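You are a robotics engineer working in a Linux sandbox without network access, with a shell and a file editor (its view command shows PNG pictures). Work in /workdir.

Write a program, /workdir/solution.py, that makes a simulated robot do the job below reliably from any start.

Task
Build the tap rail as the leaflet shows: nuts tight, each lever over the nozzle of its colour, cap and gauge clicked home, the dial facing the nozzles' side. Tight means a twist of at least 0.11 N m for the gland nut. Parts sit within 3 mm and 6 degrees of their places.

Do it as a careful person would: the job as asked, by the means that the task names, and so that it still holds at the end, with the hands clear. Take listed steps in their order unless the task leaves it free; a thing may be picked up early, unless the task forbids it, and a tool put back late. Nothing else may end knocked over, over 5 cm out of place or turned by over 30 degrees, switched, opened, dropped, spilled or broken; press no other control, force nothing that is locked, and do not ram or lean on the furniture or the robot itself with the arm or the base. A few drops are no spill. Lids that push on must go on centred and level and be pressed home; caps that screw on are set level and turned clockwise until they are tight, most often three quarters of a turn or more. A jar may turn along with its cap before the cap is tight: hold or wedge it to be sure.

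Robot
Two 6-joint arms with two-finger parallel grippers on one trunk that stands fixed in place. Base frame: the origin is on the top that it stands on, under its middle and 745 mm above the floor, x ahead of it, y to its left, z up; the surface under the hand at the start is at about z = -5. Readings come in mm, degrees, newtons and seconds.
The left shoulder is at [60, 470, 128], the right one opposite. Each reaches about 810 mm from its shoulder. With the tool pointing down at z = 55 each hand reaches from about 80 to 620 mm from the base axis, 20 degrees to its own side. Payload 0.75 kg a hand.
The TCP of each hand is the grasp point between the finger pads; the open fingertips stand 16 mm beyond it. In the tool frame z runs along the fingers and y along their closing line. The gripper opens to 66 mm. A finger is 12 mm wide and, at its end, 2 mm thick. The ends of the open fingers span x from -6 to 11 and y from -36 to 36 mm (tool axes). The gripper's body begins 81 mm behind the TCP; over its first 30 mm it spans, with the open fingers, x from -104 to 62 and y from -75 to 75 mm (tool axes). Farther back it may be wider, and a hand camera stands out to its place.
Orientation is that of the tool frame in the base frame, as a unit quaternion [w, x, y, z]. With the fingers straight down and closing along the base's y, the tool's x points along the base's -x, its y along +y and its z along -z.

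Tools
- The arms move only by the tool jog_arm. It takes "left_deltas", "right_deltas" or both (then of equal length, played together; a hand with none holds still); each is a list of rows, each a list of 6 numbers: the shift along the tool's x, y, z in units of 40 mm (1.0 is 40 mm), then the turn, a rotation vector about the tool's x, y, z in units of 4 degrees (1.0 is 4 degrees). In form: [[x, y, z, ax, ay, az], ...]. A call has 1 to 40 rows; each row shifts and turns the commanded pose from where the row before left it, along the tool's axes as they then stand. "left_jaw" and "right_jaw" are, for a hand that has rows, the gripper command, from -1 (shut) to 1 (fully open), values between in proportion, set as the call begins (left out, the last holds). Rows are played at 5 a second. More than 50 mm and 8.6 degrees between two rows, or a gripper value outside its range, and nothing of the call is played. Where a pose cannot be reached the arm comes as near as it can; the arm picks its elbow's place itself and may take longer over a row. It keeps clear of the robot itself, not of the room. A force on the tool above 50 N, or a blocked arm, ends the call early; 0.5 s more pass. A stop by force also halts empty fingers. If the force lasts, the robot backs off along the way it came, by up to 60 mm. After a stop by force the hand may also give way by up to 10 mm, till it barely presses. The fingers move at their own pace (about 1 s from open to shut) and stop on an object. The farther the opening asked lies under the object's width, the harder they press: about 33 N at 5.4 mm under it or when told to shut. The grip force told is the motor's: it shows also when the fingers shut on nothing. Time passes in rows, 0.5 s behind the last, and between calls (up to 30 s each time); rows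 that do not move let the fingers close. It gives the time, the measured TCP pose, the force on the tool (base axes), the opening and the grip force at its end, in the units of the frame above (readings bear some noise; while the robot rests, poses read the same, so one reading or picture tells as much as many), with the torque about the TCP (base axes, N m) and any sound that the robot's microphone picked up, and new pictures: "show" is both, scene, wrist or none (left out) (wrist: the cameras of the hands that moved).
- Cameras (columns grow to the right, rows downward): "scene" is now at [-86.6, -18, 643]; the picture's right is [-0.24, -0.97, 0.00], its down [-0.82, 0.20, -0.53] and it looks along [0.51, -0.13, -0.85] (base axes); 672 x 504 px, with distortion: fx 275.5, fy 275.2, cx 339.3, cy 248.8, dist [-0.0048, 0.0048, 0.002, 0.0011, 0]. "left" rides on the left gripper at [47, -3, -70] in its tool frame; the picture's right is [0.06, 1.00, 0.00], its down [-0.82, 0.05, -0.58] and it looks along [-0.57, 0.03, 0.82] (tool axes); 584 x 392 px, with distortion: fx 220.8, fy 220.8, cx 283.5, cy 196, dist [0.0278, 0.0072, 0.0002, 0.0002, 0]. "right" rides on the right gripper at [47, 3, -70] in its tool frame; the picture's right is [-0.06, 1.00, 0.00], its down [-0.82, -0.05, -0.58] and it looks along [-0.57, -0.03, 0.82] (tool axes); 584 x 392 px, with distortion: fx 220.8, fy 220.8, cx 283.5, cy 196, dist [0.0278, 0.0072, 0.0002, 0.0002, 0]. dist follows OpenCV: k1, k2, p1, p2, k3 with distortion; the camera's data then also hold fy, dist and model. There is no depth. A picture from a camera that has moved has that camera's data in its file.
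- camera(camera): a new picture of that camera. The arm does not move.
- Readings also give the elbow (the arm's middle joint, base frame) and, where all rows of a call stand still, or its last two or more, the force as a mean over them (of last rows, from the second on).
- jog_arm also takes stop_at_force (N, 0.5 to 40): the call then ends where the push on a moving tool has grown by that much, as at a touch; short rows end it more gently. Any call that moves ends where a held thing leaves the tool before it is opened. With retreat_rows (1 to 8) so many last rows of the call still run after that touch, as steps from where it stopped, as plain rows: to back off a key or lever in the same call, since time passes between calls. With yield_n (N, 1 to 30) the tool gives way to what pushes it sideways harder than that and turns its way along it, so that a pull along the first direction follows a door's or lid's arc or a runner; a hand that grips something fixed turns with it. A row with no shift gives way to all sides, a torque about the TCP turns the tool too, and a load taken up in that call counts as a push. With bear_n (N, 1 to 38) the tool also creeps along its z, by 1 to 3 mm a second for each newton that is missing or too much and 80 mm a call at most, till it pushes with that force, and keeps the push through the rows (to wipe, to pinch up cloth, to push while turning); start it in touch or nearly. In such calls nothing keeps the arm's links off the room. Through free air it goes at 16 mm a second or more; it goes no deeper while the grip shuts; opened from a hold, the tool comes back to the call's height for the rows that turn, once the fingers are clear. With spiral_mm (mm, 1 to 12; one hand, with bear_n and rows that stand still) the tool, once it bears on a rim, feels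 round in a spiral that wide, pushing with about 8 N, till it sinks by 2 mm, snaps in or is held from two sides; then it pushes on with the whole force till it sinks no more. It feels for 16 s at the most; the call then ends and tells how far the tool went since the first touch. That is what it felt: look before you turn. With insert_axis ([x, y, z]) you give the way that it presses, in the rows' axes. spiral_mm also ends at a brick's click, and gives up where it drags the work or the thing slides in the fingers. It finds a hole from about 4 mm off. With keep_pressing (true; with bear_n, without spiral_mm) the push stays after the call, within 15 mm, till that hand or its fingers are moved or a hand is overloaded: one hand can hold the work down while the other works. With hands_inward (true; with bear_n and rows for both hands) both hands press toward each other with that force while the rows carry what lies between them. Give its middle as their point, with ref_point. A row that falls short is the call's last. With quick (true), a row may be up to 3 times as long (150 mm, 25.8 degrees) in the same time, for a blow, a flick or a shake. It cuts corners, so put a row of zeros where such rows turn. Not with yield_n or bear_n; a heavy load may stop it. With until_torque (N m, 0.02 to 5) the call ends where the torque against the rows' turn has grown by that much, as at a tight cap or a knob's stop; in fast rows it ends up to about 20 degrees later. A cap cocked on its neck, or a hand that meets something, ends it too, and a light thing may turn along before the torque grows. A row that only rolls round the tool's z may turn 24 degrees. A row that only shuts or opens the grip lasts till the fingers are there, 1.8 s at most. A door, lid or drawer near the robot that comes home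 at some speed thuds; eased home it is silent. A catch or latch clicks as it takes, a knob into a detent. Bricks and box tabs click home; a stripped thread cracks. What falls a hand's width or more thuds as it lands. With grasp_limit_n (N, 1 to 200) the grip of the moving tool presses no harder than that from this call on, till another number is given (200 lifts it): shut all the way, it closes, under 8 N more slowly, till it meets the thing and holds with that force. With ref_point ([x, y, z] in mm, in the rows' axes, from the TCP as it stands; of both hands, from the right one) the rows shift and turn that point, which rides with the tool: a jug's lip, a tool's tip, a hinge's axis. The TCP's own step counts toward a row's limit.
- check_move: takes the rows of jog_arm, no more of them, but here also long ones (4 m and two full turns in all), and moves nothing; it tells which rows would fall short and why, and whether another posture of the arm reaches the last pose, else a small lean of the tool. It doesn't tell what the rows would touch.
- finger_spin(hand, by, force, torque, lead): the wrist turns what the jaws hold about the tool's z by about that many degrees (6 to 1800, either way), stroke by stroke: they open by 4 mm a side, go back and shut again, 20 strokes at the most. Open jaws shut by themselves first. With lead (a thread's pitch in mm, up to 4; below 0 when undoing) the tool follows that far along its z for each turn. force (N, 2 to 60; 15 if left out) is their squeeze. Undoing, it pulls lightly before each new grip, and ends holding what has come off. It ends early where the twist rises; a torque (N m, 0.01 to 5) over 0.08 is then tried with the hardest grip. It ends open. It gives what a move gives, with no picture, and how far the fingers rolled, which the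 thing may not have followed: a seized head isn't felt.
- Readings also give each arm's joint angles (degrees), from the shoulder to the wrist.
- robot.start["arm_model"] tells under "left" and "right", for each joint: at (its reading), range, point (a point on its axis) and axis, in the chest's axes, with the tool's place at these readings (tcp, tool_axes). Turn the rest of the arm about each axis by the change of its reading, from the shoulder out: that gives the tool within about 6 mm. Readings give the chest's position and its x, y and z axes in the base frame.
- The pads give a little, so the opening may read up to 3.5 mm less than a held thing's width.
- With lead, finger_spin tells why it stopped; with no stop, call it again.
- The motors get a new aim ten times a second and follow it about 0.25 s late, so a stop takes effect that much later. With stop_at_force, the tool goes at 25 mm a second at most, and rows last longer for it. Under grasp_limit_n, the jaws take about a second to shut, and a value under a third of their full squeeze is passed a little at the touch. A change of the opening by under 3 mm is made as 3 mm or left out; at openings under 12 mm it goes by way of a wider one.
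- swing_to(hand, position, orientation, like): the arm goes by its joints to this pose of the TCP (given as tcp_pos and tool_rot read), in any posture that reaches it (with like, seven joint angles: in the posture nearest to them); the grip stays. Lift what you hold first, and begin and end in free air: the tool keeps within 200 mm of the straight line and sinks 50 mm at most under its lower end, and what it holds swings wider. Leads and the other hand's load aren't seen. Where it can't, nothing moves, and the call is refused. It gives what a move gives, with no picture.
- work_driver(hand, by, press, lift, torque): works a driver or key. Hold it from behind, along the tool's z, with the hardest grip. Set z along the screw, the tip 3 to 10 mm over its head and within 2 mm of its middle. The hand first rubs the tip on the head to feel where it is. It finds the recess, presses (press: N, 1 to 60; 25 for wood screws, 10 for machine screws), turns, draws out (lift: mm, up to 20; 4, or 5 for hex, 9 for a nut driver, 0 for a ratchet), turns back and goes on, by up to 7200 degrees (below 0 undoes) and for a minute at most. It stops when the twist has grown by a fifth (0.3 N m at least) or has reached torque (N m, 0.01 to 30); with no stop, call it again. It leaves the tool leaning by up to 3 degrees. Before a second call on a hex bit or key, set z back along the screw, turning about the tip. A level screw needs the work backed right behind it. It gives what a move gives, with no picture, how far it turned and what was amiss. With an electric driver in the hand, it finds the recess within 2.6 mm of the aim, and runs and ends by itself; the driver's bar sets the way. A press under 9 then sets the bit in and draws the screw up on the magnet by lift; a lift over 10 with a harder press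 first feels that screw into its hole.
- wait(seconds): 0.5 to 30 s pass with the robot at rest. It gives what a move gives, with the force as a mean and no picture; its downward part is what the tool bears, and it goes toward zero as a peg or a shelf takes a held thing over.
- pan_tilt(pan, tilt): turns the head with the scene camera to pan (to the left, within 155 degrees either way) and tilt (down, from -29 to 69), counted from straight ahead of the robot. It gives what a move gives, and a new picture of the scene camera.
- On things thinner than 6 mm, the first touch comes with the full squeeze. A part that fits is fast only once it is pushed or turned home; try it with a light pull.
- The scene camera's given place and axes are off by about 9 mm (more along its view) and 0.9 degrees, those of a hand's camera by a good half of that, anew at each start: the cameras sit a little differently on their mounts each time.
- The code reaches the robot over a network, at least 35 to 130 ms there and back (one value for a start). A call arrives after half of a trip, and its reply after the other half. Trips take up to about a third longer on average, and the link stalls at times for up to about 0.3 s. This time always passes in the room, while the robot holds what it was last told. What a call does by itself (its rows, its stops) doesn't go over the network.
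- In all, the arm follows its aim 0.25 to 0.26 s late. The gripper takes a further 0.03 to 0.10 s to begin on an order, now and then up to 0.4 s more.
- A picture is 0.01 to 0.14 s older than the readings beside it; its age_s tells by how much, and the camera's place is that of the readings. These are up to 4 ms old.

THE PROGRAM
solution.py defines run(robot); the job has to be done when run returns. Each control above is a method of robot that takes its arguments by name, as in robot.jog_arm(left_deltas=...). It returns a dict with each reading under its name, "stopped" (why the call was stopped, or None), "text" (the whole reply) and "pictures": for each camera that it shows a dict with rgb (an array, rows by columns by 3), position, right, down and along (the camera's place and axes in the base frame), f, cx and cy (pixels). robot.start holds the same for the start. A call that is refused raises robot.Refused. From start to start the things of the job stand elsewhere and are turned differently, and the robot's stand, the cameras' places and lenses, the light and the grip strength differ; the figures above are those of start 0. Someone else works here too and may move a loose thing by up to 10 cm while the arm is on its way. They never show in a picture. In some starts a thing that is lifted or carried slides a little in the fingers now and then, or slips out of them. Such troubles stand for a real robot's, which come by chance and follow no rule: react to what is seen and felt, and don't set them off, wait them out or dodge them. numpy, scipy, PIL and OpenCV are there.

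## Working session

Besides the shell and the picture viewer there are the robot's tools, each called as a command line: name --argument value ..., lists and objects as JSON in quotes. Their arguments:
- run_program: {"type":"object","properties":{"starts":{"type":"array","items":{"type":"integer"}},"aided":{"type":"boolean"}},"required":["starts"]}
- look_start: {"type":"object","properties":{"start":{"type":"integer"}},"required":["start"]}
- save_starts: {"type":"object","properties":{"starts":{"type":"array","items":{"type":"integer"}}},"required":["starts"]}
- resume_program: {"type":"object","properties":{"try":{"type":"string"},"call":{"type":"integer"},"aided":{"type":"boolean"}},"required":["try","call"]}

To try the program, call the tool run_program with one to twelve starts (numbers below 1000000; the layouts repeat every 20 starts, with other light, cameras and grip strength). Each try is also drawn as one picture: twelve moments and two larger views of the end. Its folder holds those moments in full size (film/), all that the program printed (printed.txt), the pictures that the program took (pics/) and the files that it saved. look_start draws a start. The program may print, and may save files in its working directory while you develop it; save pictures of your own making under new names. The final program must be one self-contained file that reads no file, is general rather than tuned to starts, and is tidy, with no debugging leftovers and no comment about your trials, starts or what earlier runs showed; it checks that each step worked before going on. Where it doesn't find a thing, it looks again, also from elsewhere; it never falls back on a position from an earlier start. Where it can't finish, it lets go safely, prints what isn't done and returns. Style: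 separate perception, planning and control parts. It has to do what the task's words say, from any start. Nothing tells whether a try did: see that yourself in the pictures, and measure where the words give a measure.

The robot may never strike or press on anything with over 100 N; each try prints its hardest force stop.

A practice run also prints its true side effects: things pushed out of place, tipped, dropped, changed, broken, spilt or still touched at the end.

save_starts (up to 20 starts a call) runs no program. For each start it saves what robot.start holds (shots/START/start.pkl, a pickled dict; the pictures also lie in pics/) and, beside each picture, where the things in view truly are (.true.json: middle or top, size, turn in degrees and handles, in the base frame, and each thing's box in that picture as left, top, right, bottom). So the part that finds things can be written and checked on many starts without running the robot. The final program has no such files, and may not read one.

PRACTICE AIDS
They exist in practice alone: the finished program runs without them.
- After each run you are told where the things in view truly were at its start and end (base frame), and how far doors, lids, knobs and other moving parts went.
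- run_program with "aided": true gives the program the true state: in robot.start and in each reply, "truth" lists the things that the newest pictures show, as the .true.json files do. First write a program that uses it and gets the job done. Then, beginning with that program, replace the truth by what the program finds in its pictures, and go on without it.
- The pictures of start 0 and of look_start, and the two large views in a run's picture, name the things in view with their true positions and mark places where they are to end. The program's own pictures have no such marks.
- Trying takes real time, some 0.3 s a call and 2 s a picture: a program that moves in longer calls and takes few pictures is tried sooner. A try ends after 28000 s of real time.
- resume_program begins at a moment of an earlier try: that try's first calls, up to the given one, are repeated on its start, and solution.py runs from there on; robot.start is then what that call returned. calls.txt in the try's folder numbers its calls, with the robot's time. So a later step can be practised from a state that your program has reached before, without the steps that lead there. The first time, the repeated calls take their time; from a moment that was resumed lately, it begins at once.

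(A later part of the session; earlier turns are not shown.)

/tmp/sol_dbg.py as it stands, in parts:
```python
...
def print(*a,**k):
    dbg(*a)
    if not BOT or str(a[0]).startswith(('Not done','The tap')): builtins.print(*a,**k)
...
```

run_program --starts '[310,311,312,313,314,315,316,317,318,319]'

```text
start 310: the program ran to its end; ended at 1136 s after 583 calls; force stops 0; side effects: none; picture: runs/044_start310/film.png
truly, at the start (base frame, mm): tap rail middle [240.0, -13.0, 22.0], turned -145.0 degrees; taper plug middle [323.0, 316.0, 33.0], turned 158.0 degrees; red tap lever middle [220.0, -227.0, 12.0], turned -21.0 degrees; taper plug middle [360.0, 129.0, 5.0], turned -158.0 degrees; yellow tap lever middle [409.0, -388.0, 12.0], turned -56.0 degrees; taper plug middle [209.0, 239.0, 33.0], turned 87.0 degrees; blue tap lever middle [406.0, -274.0, 12.0], turned -74.0 degrees; gland nut middle [189.0, 346.0, 10.0], turned -74.0 degrees; gland nut middle [117.0, 207.0, 9.0], turned -165.0 degrees; gland nut middle [265.0, 207.0, 12.0], turned 180.0 degrees; blanking cap middle [123.0, 289.0, 15.0], turned -109.0 degrees; pressure gauge middle [278.0, -417.0, 16.0], turned -148.0 degrees; tap rail parts board middle [231.0, 245.0, 8.0], turned -82.0 degrees; tap rail leaflet middle [523.0, 46.0, 128.0], turned -86.0 degrees; tap rail parts board middle [305.0, -306.0, 8.0], turned -81.0 degrees
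truly, at the end (base frame, mm): tap rail middle [240.0, -13.0, 22.0], turned -145.0 degrees; taper plug middle [240.0, -13.0, 52.0], turned 34.0 degrees; red tap lever middle [284.0, 39.0, 74.0], turned -145.0 degrees; taper plug middle [185.0, -50.0, 52.0], turned 36.0 degrees; yellow tap lever middle [229.0, 2.0, 74.0], turned -146.0 degrees; blue tap lever middle [175.0, -36.0, 74.0], turned -144.0 degrees; gland nut middle [186.0, -51.0, 48.0], turned 84.0 degrees; gland nut middle [240.0, -13.0, 48.0], turned -128.0 degrees; gland nut middle [294.0, 25.0, 48.0], turned 165.0 degrees; blanking cap middle [339.0, 55.0, 38.0], turned -96.0 degrees; pressure gauge middle [141.0, -81.0, 62.0], turned -144.0 degrees; tap rail parts board middle [305.0, -306.0, 8.0], turned -81.0 degrees; tap rail parts board middle [231.0, 245.0, 8.0], turned -82.0 degrees
nut of the blue tap, tight: a pose is out of the left arm's reach
The tap rail is built.

start 311: the program ran to its end; ended at 1326 s after 703 calls; force stops 0; side effects: none; picture: runs/044_start311/film.png
truly, at the start (base frame, mm): tap rail middle [271.0, -27.0, 27.0], turned 129.0 degrees; taper plug middle [359.0, 335.0, 37.0], turned 12.0 degrees; red tap lever middle [136.0, -205.0, 13.0], turned -166.0 degrees; taper plug middle [391.0, 282.0, 37.0], turned -111.0 degrees; yellow tap lever middle [326.0, -252.0, 17.0], turned -55.0 degrees; taper plug middle [295.0, 341.0, 37.0], turned 161.0 degrees; blue tap lever middle [331.0, -361.0, 17.0], turned -113.0 degrees; gland nut middle [366.0, 154.0, 17.0], turned 127.0 degrees; gland nut middle [309.0, 263.0, 17.0], turned 46.0 degrees; gland nut middle [285.0, 198.0, 17.0], turned -135.0 degrees; blanking cap middle [259.0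, 370.0, 20.0], turned -21.0 degrees; pressure gauge middle [259.0, -373.0, 21.0], turned -26.0 degrees; tap rail parts board middle [330.0, 262.0, 13.0], turned -101.0 degrees; tap rail leaflet middle [536.0, -132.0, 132.0], turned -98.0 degrees; tap rail parts board middle [238.0, -295.0, 12.0], turned -104.0 degrees
truly, at the end (base frame, mm): tap rail middle [270.0, -27.0, 27.0], turned 129.0 degrees; taper plug middle [270.0, -28.0, 56.0], turned -51.0 degrees; red tap lever middle [326.0, -67.0, 78.0], turned 130.0 degrees; taper plug middle [228.0, 23.0, 56.0], turned 128.0 degrees; yellow tap lever middle [284.0, -16.0, 78.0], turned 129.0 degrees; taper plug middle [312.0, -79.0, 56.0], turned 130.0 degrees; blue tap lever middle [242.0, 35.0, 78.0], turned 128.0 degrees; gland nut middle [270.0, -27.0, 53.0], turned 85.0 degrees; gland nut middle [228.0, 24.0, 53.0], turned 20.0 degrees; gland nut middle [312.0, -79.0, 53.0], turned -168.0 degrees; blanking cap middle [346.0, -121.0, 43.0], turned -57.0 degrees; pressure gauge middle [194.0, 66.0, 67.0], turned 130.0 degrees; tap rail parts board middle [237.0, -295.0, 12.0], turned -104.0 degrees; tap rail parts board middle [330.0, 262.0, 13.0], turned -101.0 degrees; tap rail leaflet middle [536.0, -132.0, 132.0], turned -98.0 degrees
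plug of the yellow tap: stopped in row 6 (left hand): the held thing left the tool; the commanded pose is now the measured one
plug of the yellow tap: the taper plug slipped out of the fingers
red lever over its nozzle: the red lever lies otherwise than it seemed
red lever over its nozzle: the red lever is no longer where it was
red lever over its nozzle: the red lever is no longer where it was
The tap rail is built.

start 312: the program ran to its end; ended at 1238 s after 615 calls; force stops 0; side effects: none; picture: runs/044_start312/film.png
truly, at the start (base frame, mm): tap rail middle [291.0, -72.0, 24.0], turned 40.0 degrees; taper plug middle [396.0, 91.0, 35.0], turned 89.0 degrees; red tap lever middle [322.0, -290.0, 14.0], turned -175.0 degrees; taper plug middle [241.0, 226.0, 35.0], turned -96.0 degrees; yellow tap lever middle [253.0, -314.0, 14.0], turned -15.0 degrees; taper plug middle [397.0, 147.0, 35.0], turned 173.0 degrees; blue tap lever middle [394.0, -292.0, 12.0], turned 91.0 degrees; gland nut middle [323.0, 226.0, 14.0], turned -16.0 degrees; gland nut middle [208.0, 166.0, 14.0], turned -48.0 degrees; gland nut middle [274.0, 115.0, 14.0], turned 29.0 degrees; blanking cap middle [156.0, 189.0, 8.0], turned 92.0 degrees; pressure gauge middle [226.0, -390.0, 18.0], turned -46.0 degrees; tap rail parts board middle [291.0, 180.0, 10.0], turned -89.0 degrees; tap rail leaflet middle [553.0, -77.0, 130.0], turned -91.0 degrees; tap rail parts board middle [289.0, -393.0, 10.0], turned -81.0 degrees
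truly, at the end (base frame, mm): tap rail middle [289.0, -70.0, 24.0], turned 39.0 degrees; taper plug middle [290.0, -70.0, 54.0], turned 39.0 degrees; red tap lever middle [250.0, -125.0, 76.0], turned 39.0 degrees; taper plug middle [238.0, -111.0, 54.0], turned -141.0 degrees; yellow tap lever middle [301.0, -84.0, 76.0], turned 39.0 degrees; taper plug middle [341.0, -28.0, 54.0], turned -141.0 degrees; blue tap lever middle [352.0, -42.0, 76.0], turned 39.0 degrees; gland nut middle [341.0, -29.0, 51.0], turned -45.0 degrees; gland nut middle [238.0, -112.0, 51.0], turned -72.0 degrees; gland nut middle [289.0, -70.0, 51.0], turned -61.0 degrees; blanking cap middle [196.0, -145.0, 41.0], turned 76.0 degrees; pressure gauge middle [383.0, 5.0, 65.0], turned 39.0 degrees; tap rail parts board middle [289.0, -393.0, 10.0], turned -81.0 degrees; tap rail parts board middle [292.0, 180.0, 10.0], turned -89.0 degrees
nut of the yellow tap, tight: the gland nut is no longer where it was
The tap rail is built.

start 313: the program ran to its end; ended at 1161 s after 597 calls; force stops 0; side effects: none; picture: runs/044_start313/film.png
truly, at the start (base frame, mm): tap rail middle [250.0, -24.0, 20.0], turned -121.0 degrees; taper plug middle [218.0, 390.0, 2.0], turned 24.0 degrees; red tap lever middle [448.0, -221.0, 10.0], turned -97.0 degrees; taper plug middle [311.0, 304.0, 30.0], turned 154.0 degrees; yellow tap lever middle [351.0, -216.0, 10.0], turned -142.0 degrees; taper plug middle [216.0, 238.0, 30.0], turned -15.0 degrees; blue tap lever middle [397.0, -344.0, 10.0], turned -130.0 degrees; gland nut middle [194.0, 302.0, 10.0], turned 179.0 degrees; gland nut middle [363.0, 197.0, 7.0], turned 103.0 degrees; gland nut middle [189.0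, 140.0, 10.0], turned -104.0 degrees; blanking cap middle [90.0, 252.0, 3.0], turned 43.0 degrees; pressure gauge middle [464.0, -320.0, 14.0], turned -137.0 degrees; tap rail parts board middle [230.0, 246.0, 6.0], turned -77.0 degrees; tap rail leaflet middle [556.0, 23.0, 125.0], turned -74.0 degrees; tap rail parts board middle [367.0, -283.0, 5.0], turned -81.0 degrees
truly, at the end (base frame, mm): tap rail middle [251.0, -24.0, 20.0], turned -121.0 degrees; taper plug middle [217.0, -80.0, 49.0], turned -121.0 degrees; red tap lever middle [270.0, 42.0, 71.0], turned -120.0 degrees; taper plug middle [285.0, 33.0, 49.0], turned 60.0 degrees; yellow tap lever middle [235.0, -15.0, 71.0], turned -121.0 degrees; taper plug middle [251.0, -24.0, 49.0], turned 59.0 degrees; blue tap lever middle [201.0, -71.0, 71.0], turned -121.0 degrees; gland nut middle [251.0, -24.0, 46.0], turned 147.0 degrees; gland nut middle [217.0, -80.0, 46.0], turned 41.0 degrees; gland nut middle [285.0, 33.0, 46.0], turned -93.0 degrees; blanking cap middle [312.0, 79.0, 36.0], turned 60.0 degrees; pressure gauge middle [189.0, -127.0, 60.0], turned -120.0 degrees; tap rail parts board middle [230.0, 246.0, 6.0], turned -77.0 degrees; tap rail parts board middle [367.0, -283.0, 5.0], turned -81.0 degrees
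The tap rail is built.

start 314: the program ran to its end; ended at 1295 s after 647 calls; force stops 0; side effects: none; picture: runs/044_start314/film.png
truly, at the start (base frame, mm): tap rail middle [219.0, -37.0, 22.0], turned -150.0 degrees; taper plug middle [287.0, 315.0, 33.0], turned 52.0 degrees; red tap lever middle [332.0, -238.0, 12.0], turned -98.0 degrees; taper plug middle [225.0, 251.0, 33.0], turned 24.0 degrees; yellow tap lever middle [251.0, -181.0, 4.0], turned -163.0 degrees; taper plug middle [384.0, 130.0, 5.0], turned -86.0 degrees; blue tap lever middle [397.0, -320.0, 12.0], turned 77.0 degrees; gland nut middle [215.0, 327.0, 12.0], turned -169.0 degrees; gland nut middle [170.0, 220.0, 12.0], turned -118.0 degrees; gland nut middle [277.0, 222.0, 12.0], turned -94.0 degrees; blanking cap middle [163.0, 346.0, 15.0], turned -39.0 degrees; pressure gauge middle [311.0, -365.0, 16.0], turned 75.0 degrees; tap rail parts board middle [321.0, -297.0, 8.0], turned -82.0 degrees; tap rail leaflet middle [530.0, 48.0, 128.0], turned -82.0 degrees; tap rail parts board middle [247.0, 258.0, 8.0], turned -82.0 degrees
truly, at the end (base frame, mm): tap rail middle [218.0, -40.0, 22.0], turned -150.0 degrees; taper plug middle [275.0, -7.0, 52.0], turned 30.0 degrees; red tap lever middle [266.0, 9.0, 74.0], turned -150.0 degrees; yellow tap lever middle [209.0, -25.0, 74.0], turned -150.0 degrees; blue tap lever middle [153.0, -57.0, 74.0], turned -151.0 degrees; gland nut middle [275.0, -7.0, 48.0], turned 173.0 degrees; gland nut middle [218.0, -40.0, 48.0], turned -146.0 degrees; gland nut middle [161.0, -73.0, 48.0], turned -124.0 degrees; blanking cap middle [322.0, 20.0, 38.0], turned -38.0 degrees; pressure gauge middle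 [114.0, -100.0, 62.0], turned -149.0 degrees; tap rail parts board middle [321.0, -297.0, 8.0], turned -82.0 degrees; tap rail parts board middle [247.0, 258.0, 8.0], turned -82.0 degrees
blanking cap, clicked home: a pose is out of the left arm's reach
The tap rail is built.

start 315: the program ran to its end; ended at 1184 s after 645 calls; force stops 0; side effects: none; picture: runs/044_start315/film.png
truly, at the start (base frame, mm): tap rail middle [322.0, -55.0, 18.0], turned 3.0 degrees; taper plug middle [415.0, 140.0, 2.0], turned 176.0 degrees; red tap lever middle [478.0, -243.0, 8.0], turned -82.0 degrees; taper plug middle [271.0, 344.0, 29.0], turned 35.0 degrees; yellow tap lever middle [408.0, -365.0, 8.0], turned -166.0 degrees; taper plug middle [365.0, 287.0, 29.0], turned -58.0 degrees; blue tap lever middle [264.0, -269.0, 8.0], turned -26.0 degrees; gland nut middle [204.0, 336.0, 8.0], turned -33.0 degrees; gland nut middle [325.0, 246.0, 8.0], turned -77.0 degrees; gland nut middle [273.0, 186.0, 8.0], turned 102.0 degrees; blanking cap middle [99.0, 265.0, 2.0], turned 88.0 degrees; pressure gauge middle [401.0, -209.0, 12.0], turned -6.0 degrees; tap rail parts board middle [260.0, 263.0, 4.0], turned -76.0 degrees; tap rail parts board middle [376.0, -296.0, 4.0], turned -86.0 degrees; tap rail leaflet middle [575.0, 37.0, 124.0], turned -76.0 degrees
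truly, at the end (base frame, mm): tap rail middle [321.0, -56.0, 18.0], turned 2.0 degrees; taper plug middle [387.0, -54.0, 48.0], turned 1.0 degrees; red tap lever middle [256.0, -77.0, 70.0], turned 2.0 degrees; taper plug middle [256.0, -59.0, 48.0], turned 1.0 degrees; yellow tap lever middle [322.0, -74.0, 70.0], turned 2.0 degrees; taper plug middle [322.0, -56.0, 48.0], turned 2.0 degrees; blue tap lever middle [387.0, -72.0, 70.0], turned 1.0 degrees; gland nut middle [256.0, -59.0, 45.0], turned -61.0 degrees; gland nut middle [321.0, -56.0, 45.0], turned -102.0 degrees; gland nut middle [387.0, -53.0, 45.0], turned 76.0 degrees; blanking cap middle [202.0, -61.0, 35.0], turned 90.0 degrees; pressure gauge middle [441.0, -51.0, 59.0], turned 3.0 degrees; tap rail parts board middle [260.0, 263.0, 4.0], turned -76.0 degrees; tap rail parts board middle [375.0, -295.0, 4.0], turned -86.0 degrees
pressure gauge, clicked home: stopped in row 8 (right hand): the held thing left the tool; the commanded pose is now the measured one
pressure gauge, clicked home: the pressure gauge slipped out of the fingers
The tap rail is built.

start 316: the program ran to its end; ended at 1252 s after 643 calls; force stops 0; side effects: none; picture: runs/044_start316/film.png
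truly, at the start (base frame, mm): tap rail middle [270.0, 36.0, 24.0], turned 81.0 degrees; taper plug middle [296.0, 416.0, 25.0], turned 88.0 degrees; red tap lever middle [221.0, -352.0, 14.0], turned -1.0 degrees; taper plug middle [378.0, 274.0, 35.0], turned -10.0 degrees; yellow tap lever middle [284.0, -220.0, 14.0], turned 156.0 degrees; taper plug middle [370.0, 392.0, 35.0], turned -139.0 degrees; blue tap lever middle [395.0, -318.0, 12.0], turned -38.0 degrees; gland nut middle [276.0, 360.0, 14.0], turned 11.0 degrees; gland nut middle [215.0, 413.0, 11.0], turned -30.0 degrees; gland nut middle [252.0, 238.0, 14.0], turned 135.0 degrees; blanking cap middle [203.0, 306.0, 17.0], turned -90.0 degrees; pressure gauge middle [297.0, -368.0, 14.0], turned -107.0 degrees; tap rail leaflet middle [535.0, 77.0, 130.0], turned -92.0 degrees; tap rail parts board middle [273.0, 307.0, 10.0], turned -90.0 degrees; tap rail parts board middle [276.0, -253.0, 10.0], turned -90.0 degrees
truly, at the end (base frame, mm): tap rail middle [270.0, 36.0, 24.0], turned 81.0 degrees; taper plug middle [260.0, -29.0, 54.0], turned 80.0 degrees; red tap lever middle [278.0, -32.0, 76.0], turned 80.0 degrees; taper plug middle [270.0, 36.0, 54.0], turned -99.0 degrees; yellow tap lever middle [288.0, 33.0, 76.0], turned 80.0 degrees; taper plug middle [281.0, 101.0, 54.0], turned -99.0 degrees; blue tap lever middle [298.0, 98.0, 76.0], turned 81.0 degrees; gland nut middle [260.0, -29.0, 50.0], turned -44.0 degrees; gland nut middle [281.0, 101.0, 50.0], turned -106.0 degrees; gland nut middle [270.0, 36.0, 50.0], turned 116.0 degrees; blanking cap middle [251.0, -83.0, 40.0], turned -136.0 degrees; pressure gauge middle [289.0, 154.0, 64.0], turned 80.0 degrees; tap rail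 parts board middle [273.0, 307.0, 10.0], turned -90.0 degrees; tap rail parts board middle [276.0, -253.0, 10.0], turned -90.0 degrees
blanking cap, clicked home: the blanking cap is no longer where it was
The tap rail is built.

start 317: the program ran to its end; ended at 1114 s after 578 calls; force stops 0; side effects: none; picture: runs/044_start317/film.png
truly, at the start (base frame, mm): tap rail middle [260.0, 7.0, 18.0], turned 163.0 degrees; taper plug middle [352.0, 344.0, 28.0], turned -23.0 degrees; red tap lever middle [398.0, -254.0, 8.0], turned 142.0 degrees; taper plug middle [249.0, 271.0, 28.0], turned 145.0 degrees; yellow tap lever middle [266.0, -303.0, 8.0], turned 99.0 degrees; taper plug middle [408.0, 233.0, 0.0], turned -87.0 degrees; blue tap lever middle [302.0, -222.0, 8.0], turned -15.0 degrees; gland nut middle [201.0, 339.0, 8.0], turned 52.0 degrees; gland nut middle [167.0, 160.0, 8.0], turned -111.0 degrees; gland nut middle [281.0, 197.0, 8.0], turned 75.0 degrees; blanking cap middle [104.0, 256.0, 1.0], turned -75.0 degrees; pressure gauge middle [322.0, -358.0, 12.0], turned -101.0 degrees; tap rail leaflet middle [532.0, 2.0, 123.0], turned -86.0 degrees; tap rail parts board middle [249.0, 254.0, 4.0], turned -88.0 degrees; tap rail parts board middle [296.0, -309.0, 3.0], turned -84.0 degrees
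truly, at the end (base frame, mm): tap rail middle [258.0, 10.0, 18.0], turned 163.0 degrees; taper plug middle [258.0, 10.0, 47.0], turned -17.0 degrees; red tap lever middle [327.0, 8.0, 69.0], turned 163.0 degrees; taper plug middle [321.0, -9.0, 47.0], turned 163.0 degrees; yellow tap lever middle [263.0, 27.0, 69.0], turned 163.0 degrees; taper plug middle [196.0, 29.0, 47.0], turned 162.0 degrees; blue tap lever middle [201.0, 46.0, 69.0], turned 162.0 degrees; gland nut middle [321.0, -10.0, 44.0], turned 32.0 degrees; gland nut middle [195.0, 29.0, 44.0], turned -115.0 degrees; gland nut middle [258.0, 10.0, 44.0], turned 43.0 degrees; blanking cap middle [373.0, -26.0, 34.0], turned -51.0 degrees; pressure gauge middle [144.0, 45.0, 58.0], turned 163.0 degrees; tap rail parts board middle [296.0, -309.0, 3.0], turned -84.0 degrees; tap rail parts board middle [249.0, 254.0, 4.0], turned -88.0 degrees
The tap rail is built.

start 318: the program ran to its end; ended at 1143 s after 595 calls; force stops 0; side effects: none; picture: runs/044_start318/film.png
truly, at the start (base frame, mm): tap rail middle [203.0, -6.0, 24.0], turned -131.0 degrees; taper plug middle [292.0, 287.0, 35.0], turned 11.0 degrees; red tap lever middle [169.0, -345.0, 14.0], turned -110.0 degrees; taper plug middle [330.0, 332.0, 35.0], turned 52.0 degrees; yellow tap lever middle [168.0, -189.0, 14.0], turned 115.0 degrees; taper plug middle [368.0, 240.0, 35.0], turned 73.0 degrees; blue tap lever middle [245.0, -204.0, 14.0], turned -157.0 degrees; gland nut middle [189.0, 283.0, 11.0], turned 87.0 degrees; gland nut middle [428.0, 302.0, 12.0], turned 78.0 degrees; gland nut middle [279.0, 175.0, 12.0], turned 87.0 degrees; blanking cap middle [217.0, 330.0, 18.0], turned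 161.0 degrees; pressure gauge middle [293.0, -340.0, 18.0], turned -117.0 degrees; tap rail leaflet middle [525.0, 20.0, 130.0], turned -96.0 degrees; tap rail parts board middle [308.0, 278.0, 10.0], turned -98.0 degrees; tap rail parts board middle [229.0, -276.0, 10.0], turned -98.0 degrees
truly, at the end (base frame, mm): tap rail middle [203.0, -6.0, 24.0], turned -131.0 degrees; taper plug middle [160.0, -56.0, 54.0], turned 50.0 degrees; red tap lever middle [233.0, 55.0, 76.0], turned -132.0 degrees; taper plug middle [203.0, -6.0, 54.0], turned 50.0 degrees; yellow tap lever middle [189.0, 6.0, 76.0], turned -130.0 degrees; taper plug middle [247.0, 44.0, 54.0], turned 48.0 degrees; blue tap lever middle [146.0, -44.0, 76.0], turned -131.0 degrees; gland nut middle [246.0, 44.0, 50.0], turned 104.0 degrees; gland nut middle [159.0, -55.0, 50.0], turned 10.0 degrees; gland nut middle [203.0, -6.0, 50.0], turned 92.0 degrees; blanking cap middle [282.0, 84.0, 41.0], turned 138.0 degrees; pressure gauge middle [124.0, -96.0, 64.0], turned -131.0 degrees; tap rail parts board middle [229.0, -276.0, 10.0], turned -98.0 degrees; tap rail parts board middle [309.0, 278.0, 10.0], turned -98.0 degrees
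plug of the yellow tap: the taper plug can't go in as it is held
The tap rail is built.

start 319: the program ran to its end; ended at 1204 s after 629 calls; force stops 0; side effects: none; picture: runs/044_start319/film.png
truly, at the start (base frame, mm): tap rail middle [307.0, 2.0, 20.0], turned 6.0 degrees; taper plug middle [399.0, 388.0, 30.0], turned -173.0 degrees; red tap lever middle [311.0, -289.0, 10.0], turned 94.0 degrees; taper plug middle [459.0, 303.0, 3.0], turned 98.0 degrees; yellow tap lever middle [337.0, -364.0, 10.0], turned 20.0 degrees; taper plug middle [413.0, 325.0, 30.0], turned -166.0 degrees; blue tap lever middle [398.0, -191.0, 10.0], turned -107.0 degrees; gland nut middle [437.0, 212.0, 7.0], turned -178.0 degrees; gland nut middle [308.0, 303.0, 10.0], turned 13.0 degrees; gland nut middle [280.0, 204.0, 10.0], turned 136.0 degrees; blanking cap middle [180.0, 299.0, 3.0], turned 124.0 degrees; pressure gauge middle [451.0, -319.0, 14.0], turned 105.0 degrees; tap rail parts board middle [315.0, 287.0, 6.0], turned -83.0 degrees; tap rail leaflet middle [623.0, -50.0, 125.0], turned -78.0 degrees; tap rail parts board middle [394.0, -288.0, 5.0], turned -82.0 degrees
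truly, at the end (base frame, mm): tap rail middle [307.0, 3.0, 20.0], turned 6.0 degrees; red tap lever middle [243.0, -22.0, 71.0], turned 6.0 degrees; taper plug middle [372.0, 10.0, 49.0], turned -173.0 degrees; yellow tap lever middle [309.0, -15.0, 71.0], turned 7.0 degrees; blue tap lever middle [375.0, -8.0, 72.0], turned 7.0 degrees; gland nut middle [307.0, 3.0, 46.0], turned 166.0 degrees; gland nut middle [372.0, 10.0, 46.0], turned -41.0 degrees; gland nut middle [241.0, -4.0, 46.0], turned 100.0 degrees; blanking cap middle [187.0, -10.0, 36.0], turned 101.0 degrees; pressure gauge middle [426.0, 15.0, 60.0], turned 6.0 degrees; tap rail parts board middle [315.0, 287.0, 6.0], turned -83.0 degrees; tap rail parts board middle [394.0, -288.0, 5.0], turned -82.0 degrees
The tap rail is built.
```

```bash
cd /workdir; cat > /tmp/chk.py <<'E'
import numpy as np
# rail, red, yellow, blue, 3 nuts, cap, gauge : x y z yaw
D={310:"240 -13 22 -145;284 39 74 -145;229 2 74 -146;175 -36 74 -144;294 25 48 0;240 -13 48 0;186 -51 48 0;339 55 38 0;141 -81 62 -144",
311:"270 -27 27 129;326 -67 78 130;284 -16 78 129;242 35 78 128;312 -79 53 0;270 -27 53 0;228 24 53 0;346 -121 43 0;194 66 67 130",
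312:"289 -70 24 39;250 -125 76 39;301 -84 76 39;352 -42 76 39;238 -112 51 0;289 -70 51 0;341 -29 51 0;196 -145 41 0;383 5 65 39",
313:"251 -24 20 -121;270 42 71 -120;235 -15 71 -121;201 -71 71 -121;285 33 46 0;251 -24 46 0;217 -80 46 0;312 79 36 0;189 -127 60 -120",
314:"218 -40 22 -150;266 9 74 -150;209 -25 74 -150;153 -57 74 -151;275 -7 48 0;218 -40 48 0;161 -73 48 0;322 20 38 0;114 -100 62 -149",
315:"321 -56 18 2;256 -77 70 2;322 -74 70 2;387 -72 70 1;256 -59 45 0;321 -56 45 0;387 -53 45 0;202 -61 35 0;441 -51 59 3",
316:"270 36 24 81;278 -32 76 80;288 33 76 80;298 98 76 81;260 -29 50 0;270 36 50 0;281 101 50 0;251 -83 40 0;289 154 64 80",
317:"258 10 18 163;327 8 69 163;263 27 69 163;201 46 69 162;321 -10 44 0;258 10 44 0;195 29 44 0;373 -26 34 0;144 45 58 163",
318:"203 -6 24 -131;233 55 76 -132;189 6 76 -130;146 -44 76 -131;246 44 50 0;203 -6 50 0;159 -55 50 0;282 84 41 0;124 -96 64 -131",
319:"307 3 20 6;243 -22 71 6;309 -15 71 7;375 -8 72 7;241 -4 46 0;307 3 46 0;372 10 46 0;187 -10 36 0;426 15 60 6"}
want=np.array([(-66,-18,51.5),(0,-18,51.5),(66,-18,51.5),(-66,0,26.2),(0,0,26.2),(66,0,26.2),(-120,0,16.3),(120,0,40.3)])
for k,s in D.items():
    a=np.array([[float(v) for v in r.split()] for r in s.split(';')]); t=np.radians(a[0,3]); R=np.array([[np.cos(t),-np.sin(t),0],[np.sin(t),np.cos(t),0],[0,0,1]])
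    e=(a[1:,:3]-a[0,:3])@R-want
    print(k,'max mm %.1f'%np.linalg.norm(e,axis=1).max(),'max deg',np.abs(a[[1,2,3,8],3]-a[0,3]).max())
E
python /tmp/chk.py; ls runs/044_start311/film | tail -4
python - <<'E'
from PIL import Image
import glob
print(Image.open('/workdir/runs/044_start311/film.png').size)
E
```

```text
310 max mm 1.1 max deg 1.0
311 max mm 0.9 max deg 1.0
312 max mm 1.2 max deg 0.0
313 max mm 0.9 max deg 1.0
314 max mm 1.3 max deg 1.0
315 max mm 1.4 max deg 1.0
316 max mm 0.7 max deg 1.0
317 max mm 1.1 max deg 1.0
318 max mm 1.1 max deg 1.0
319 max mm 0.9 max deg 1.0
08_784s.png
09_975s.png
10_1138s.png
11_1326s.png
(1280, 1000)
```

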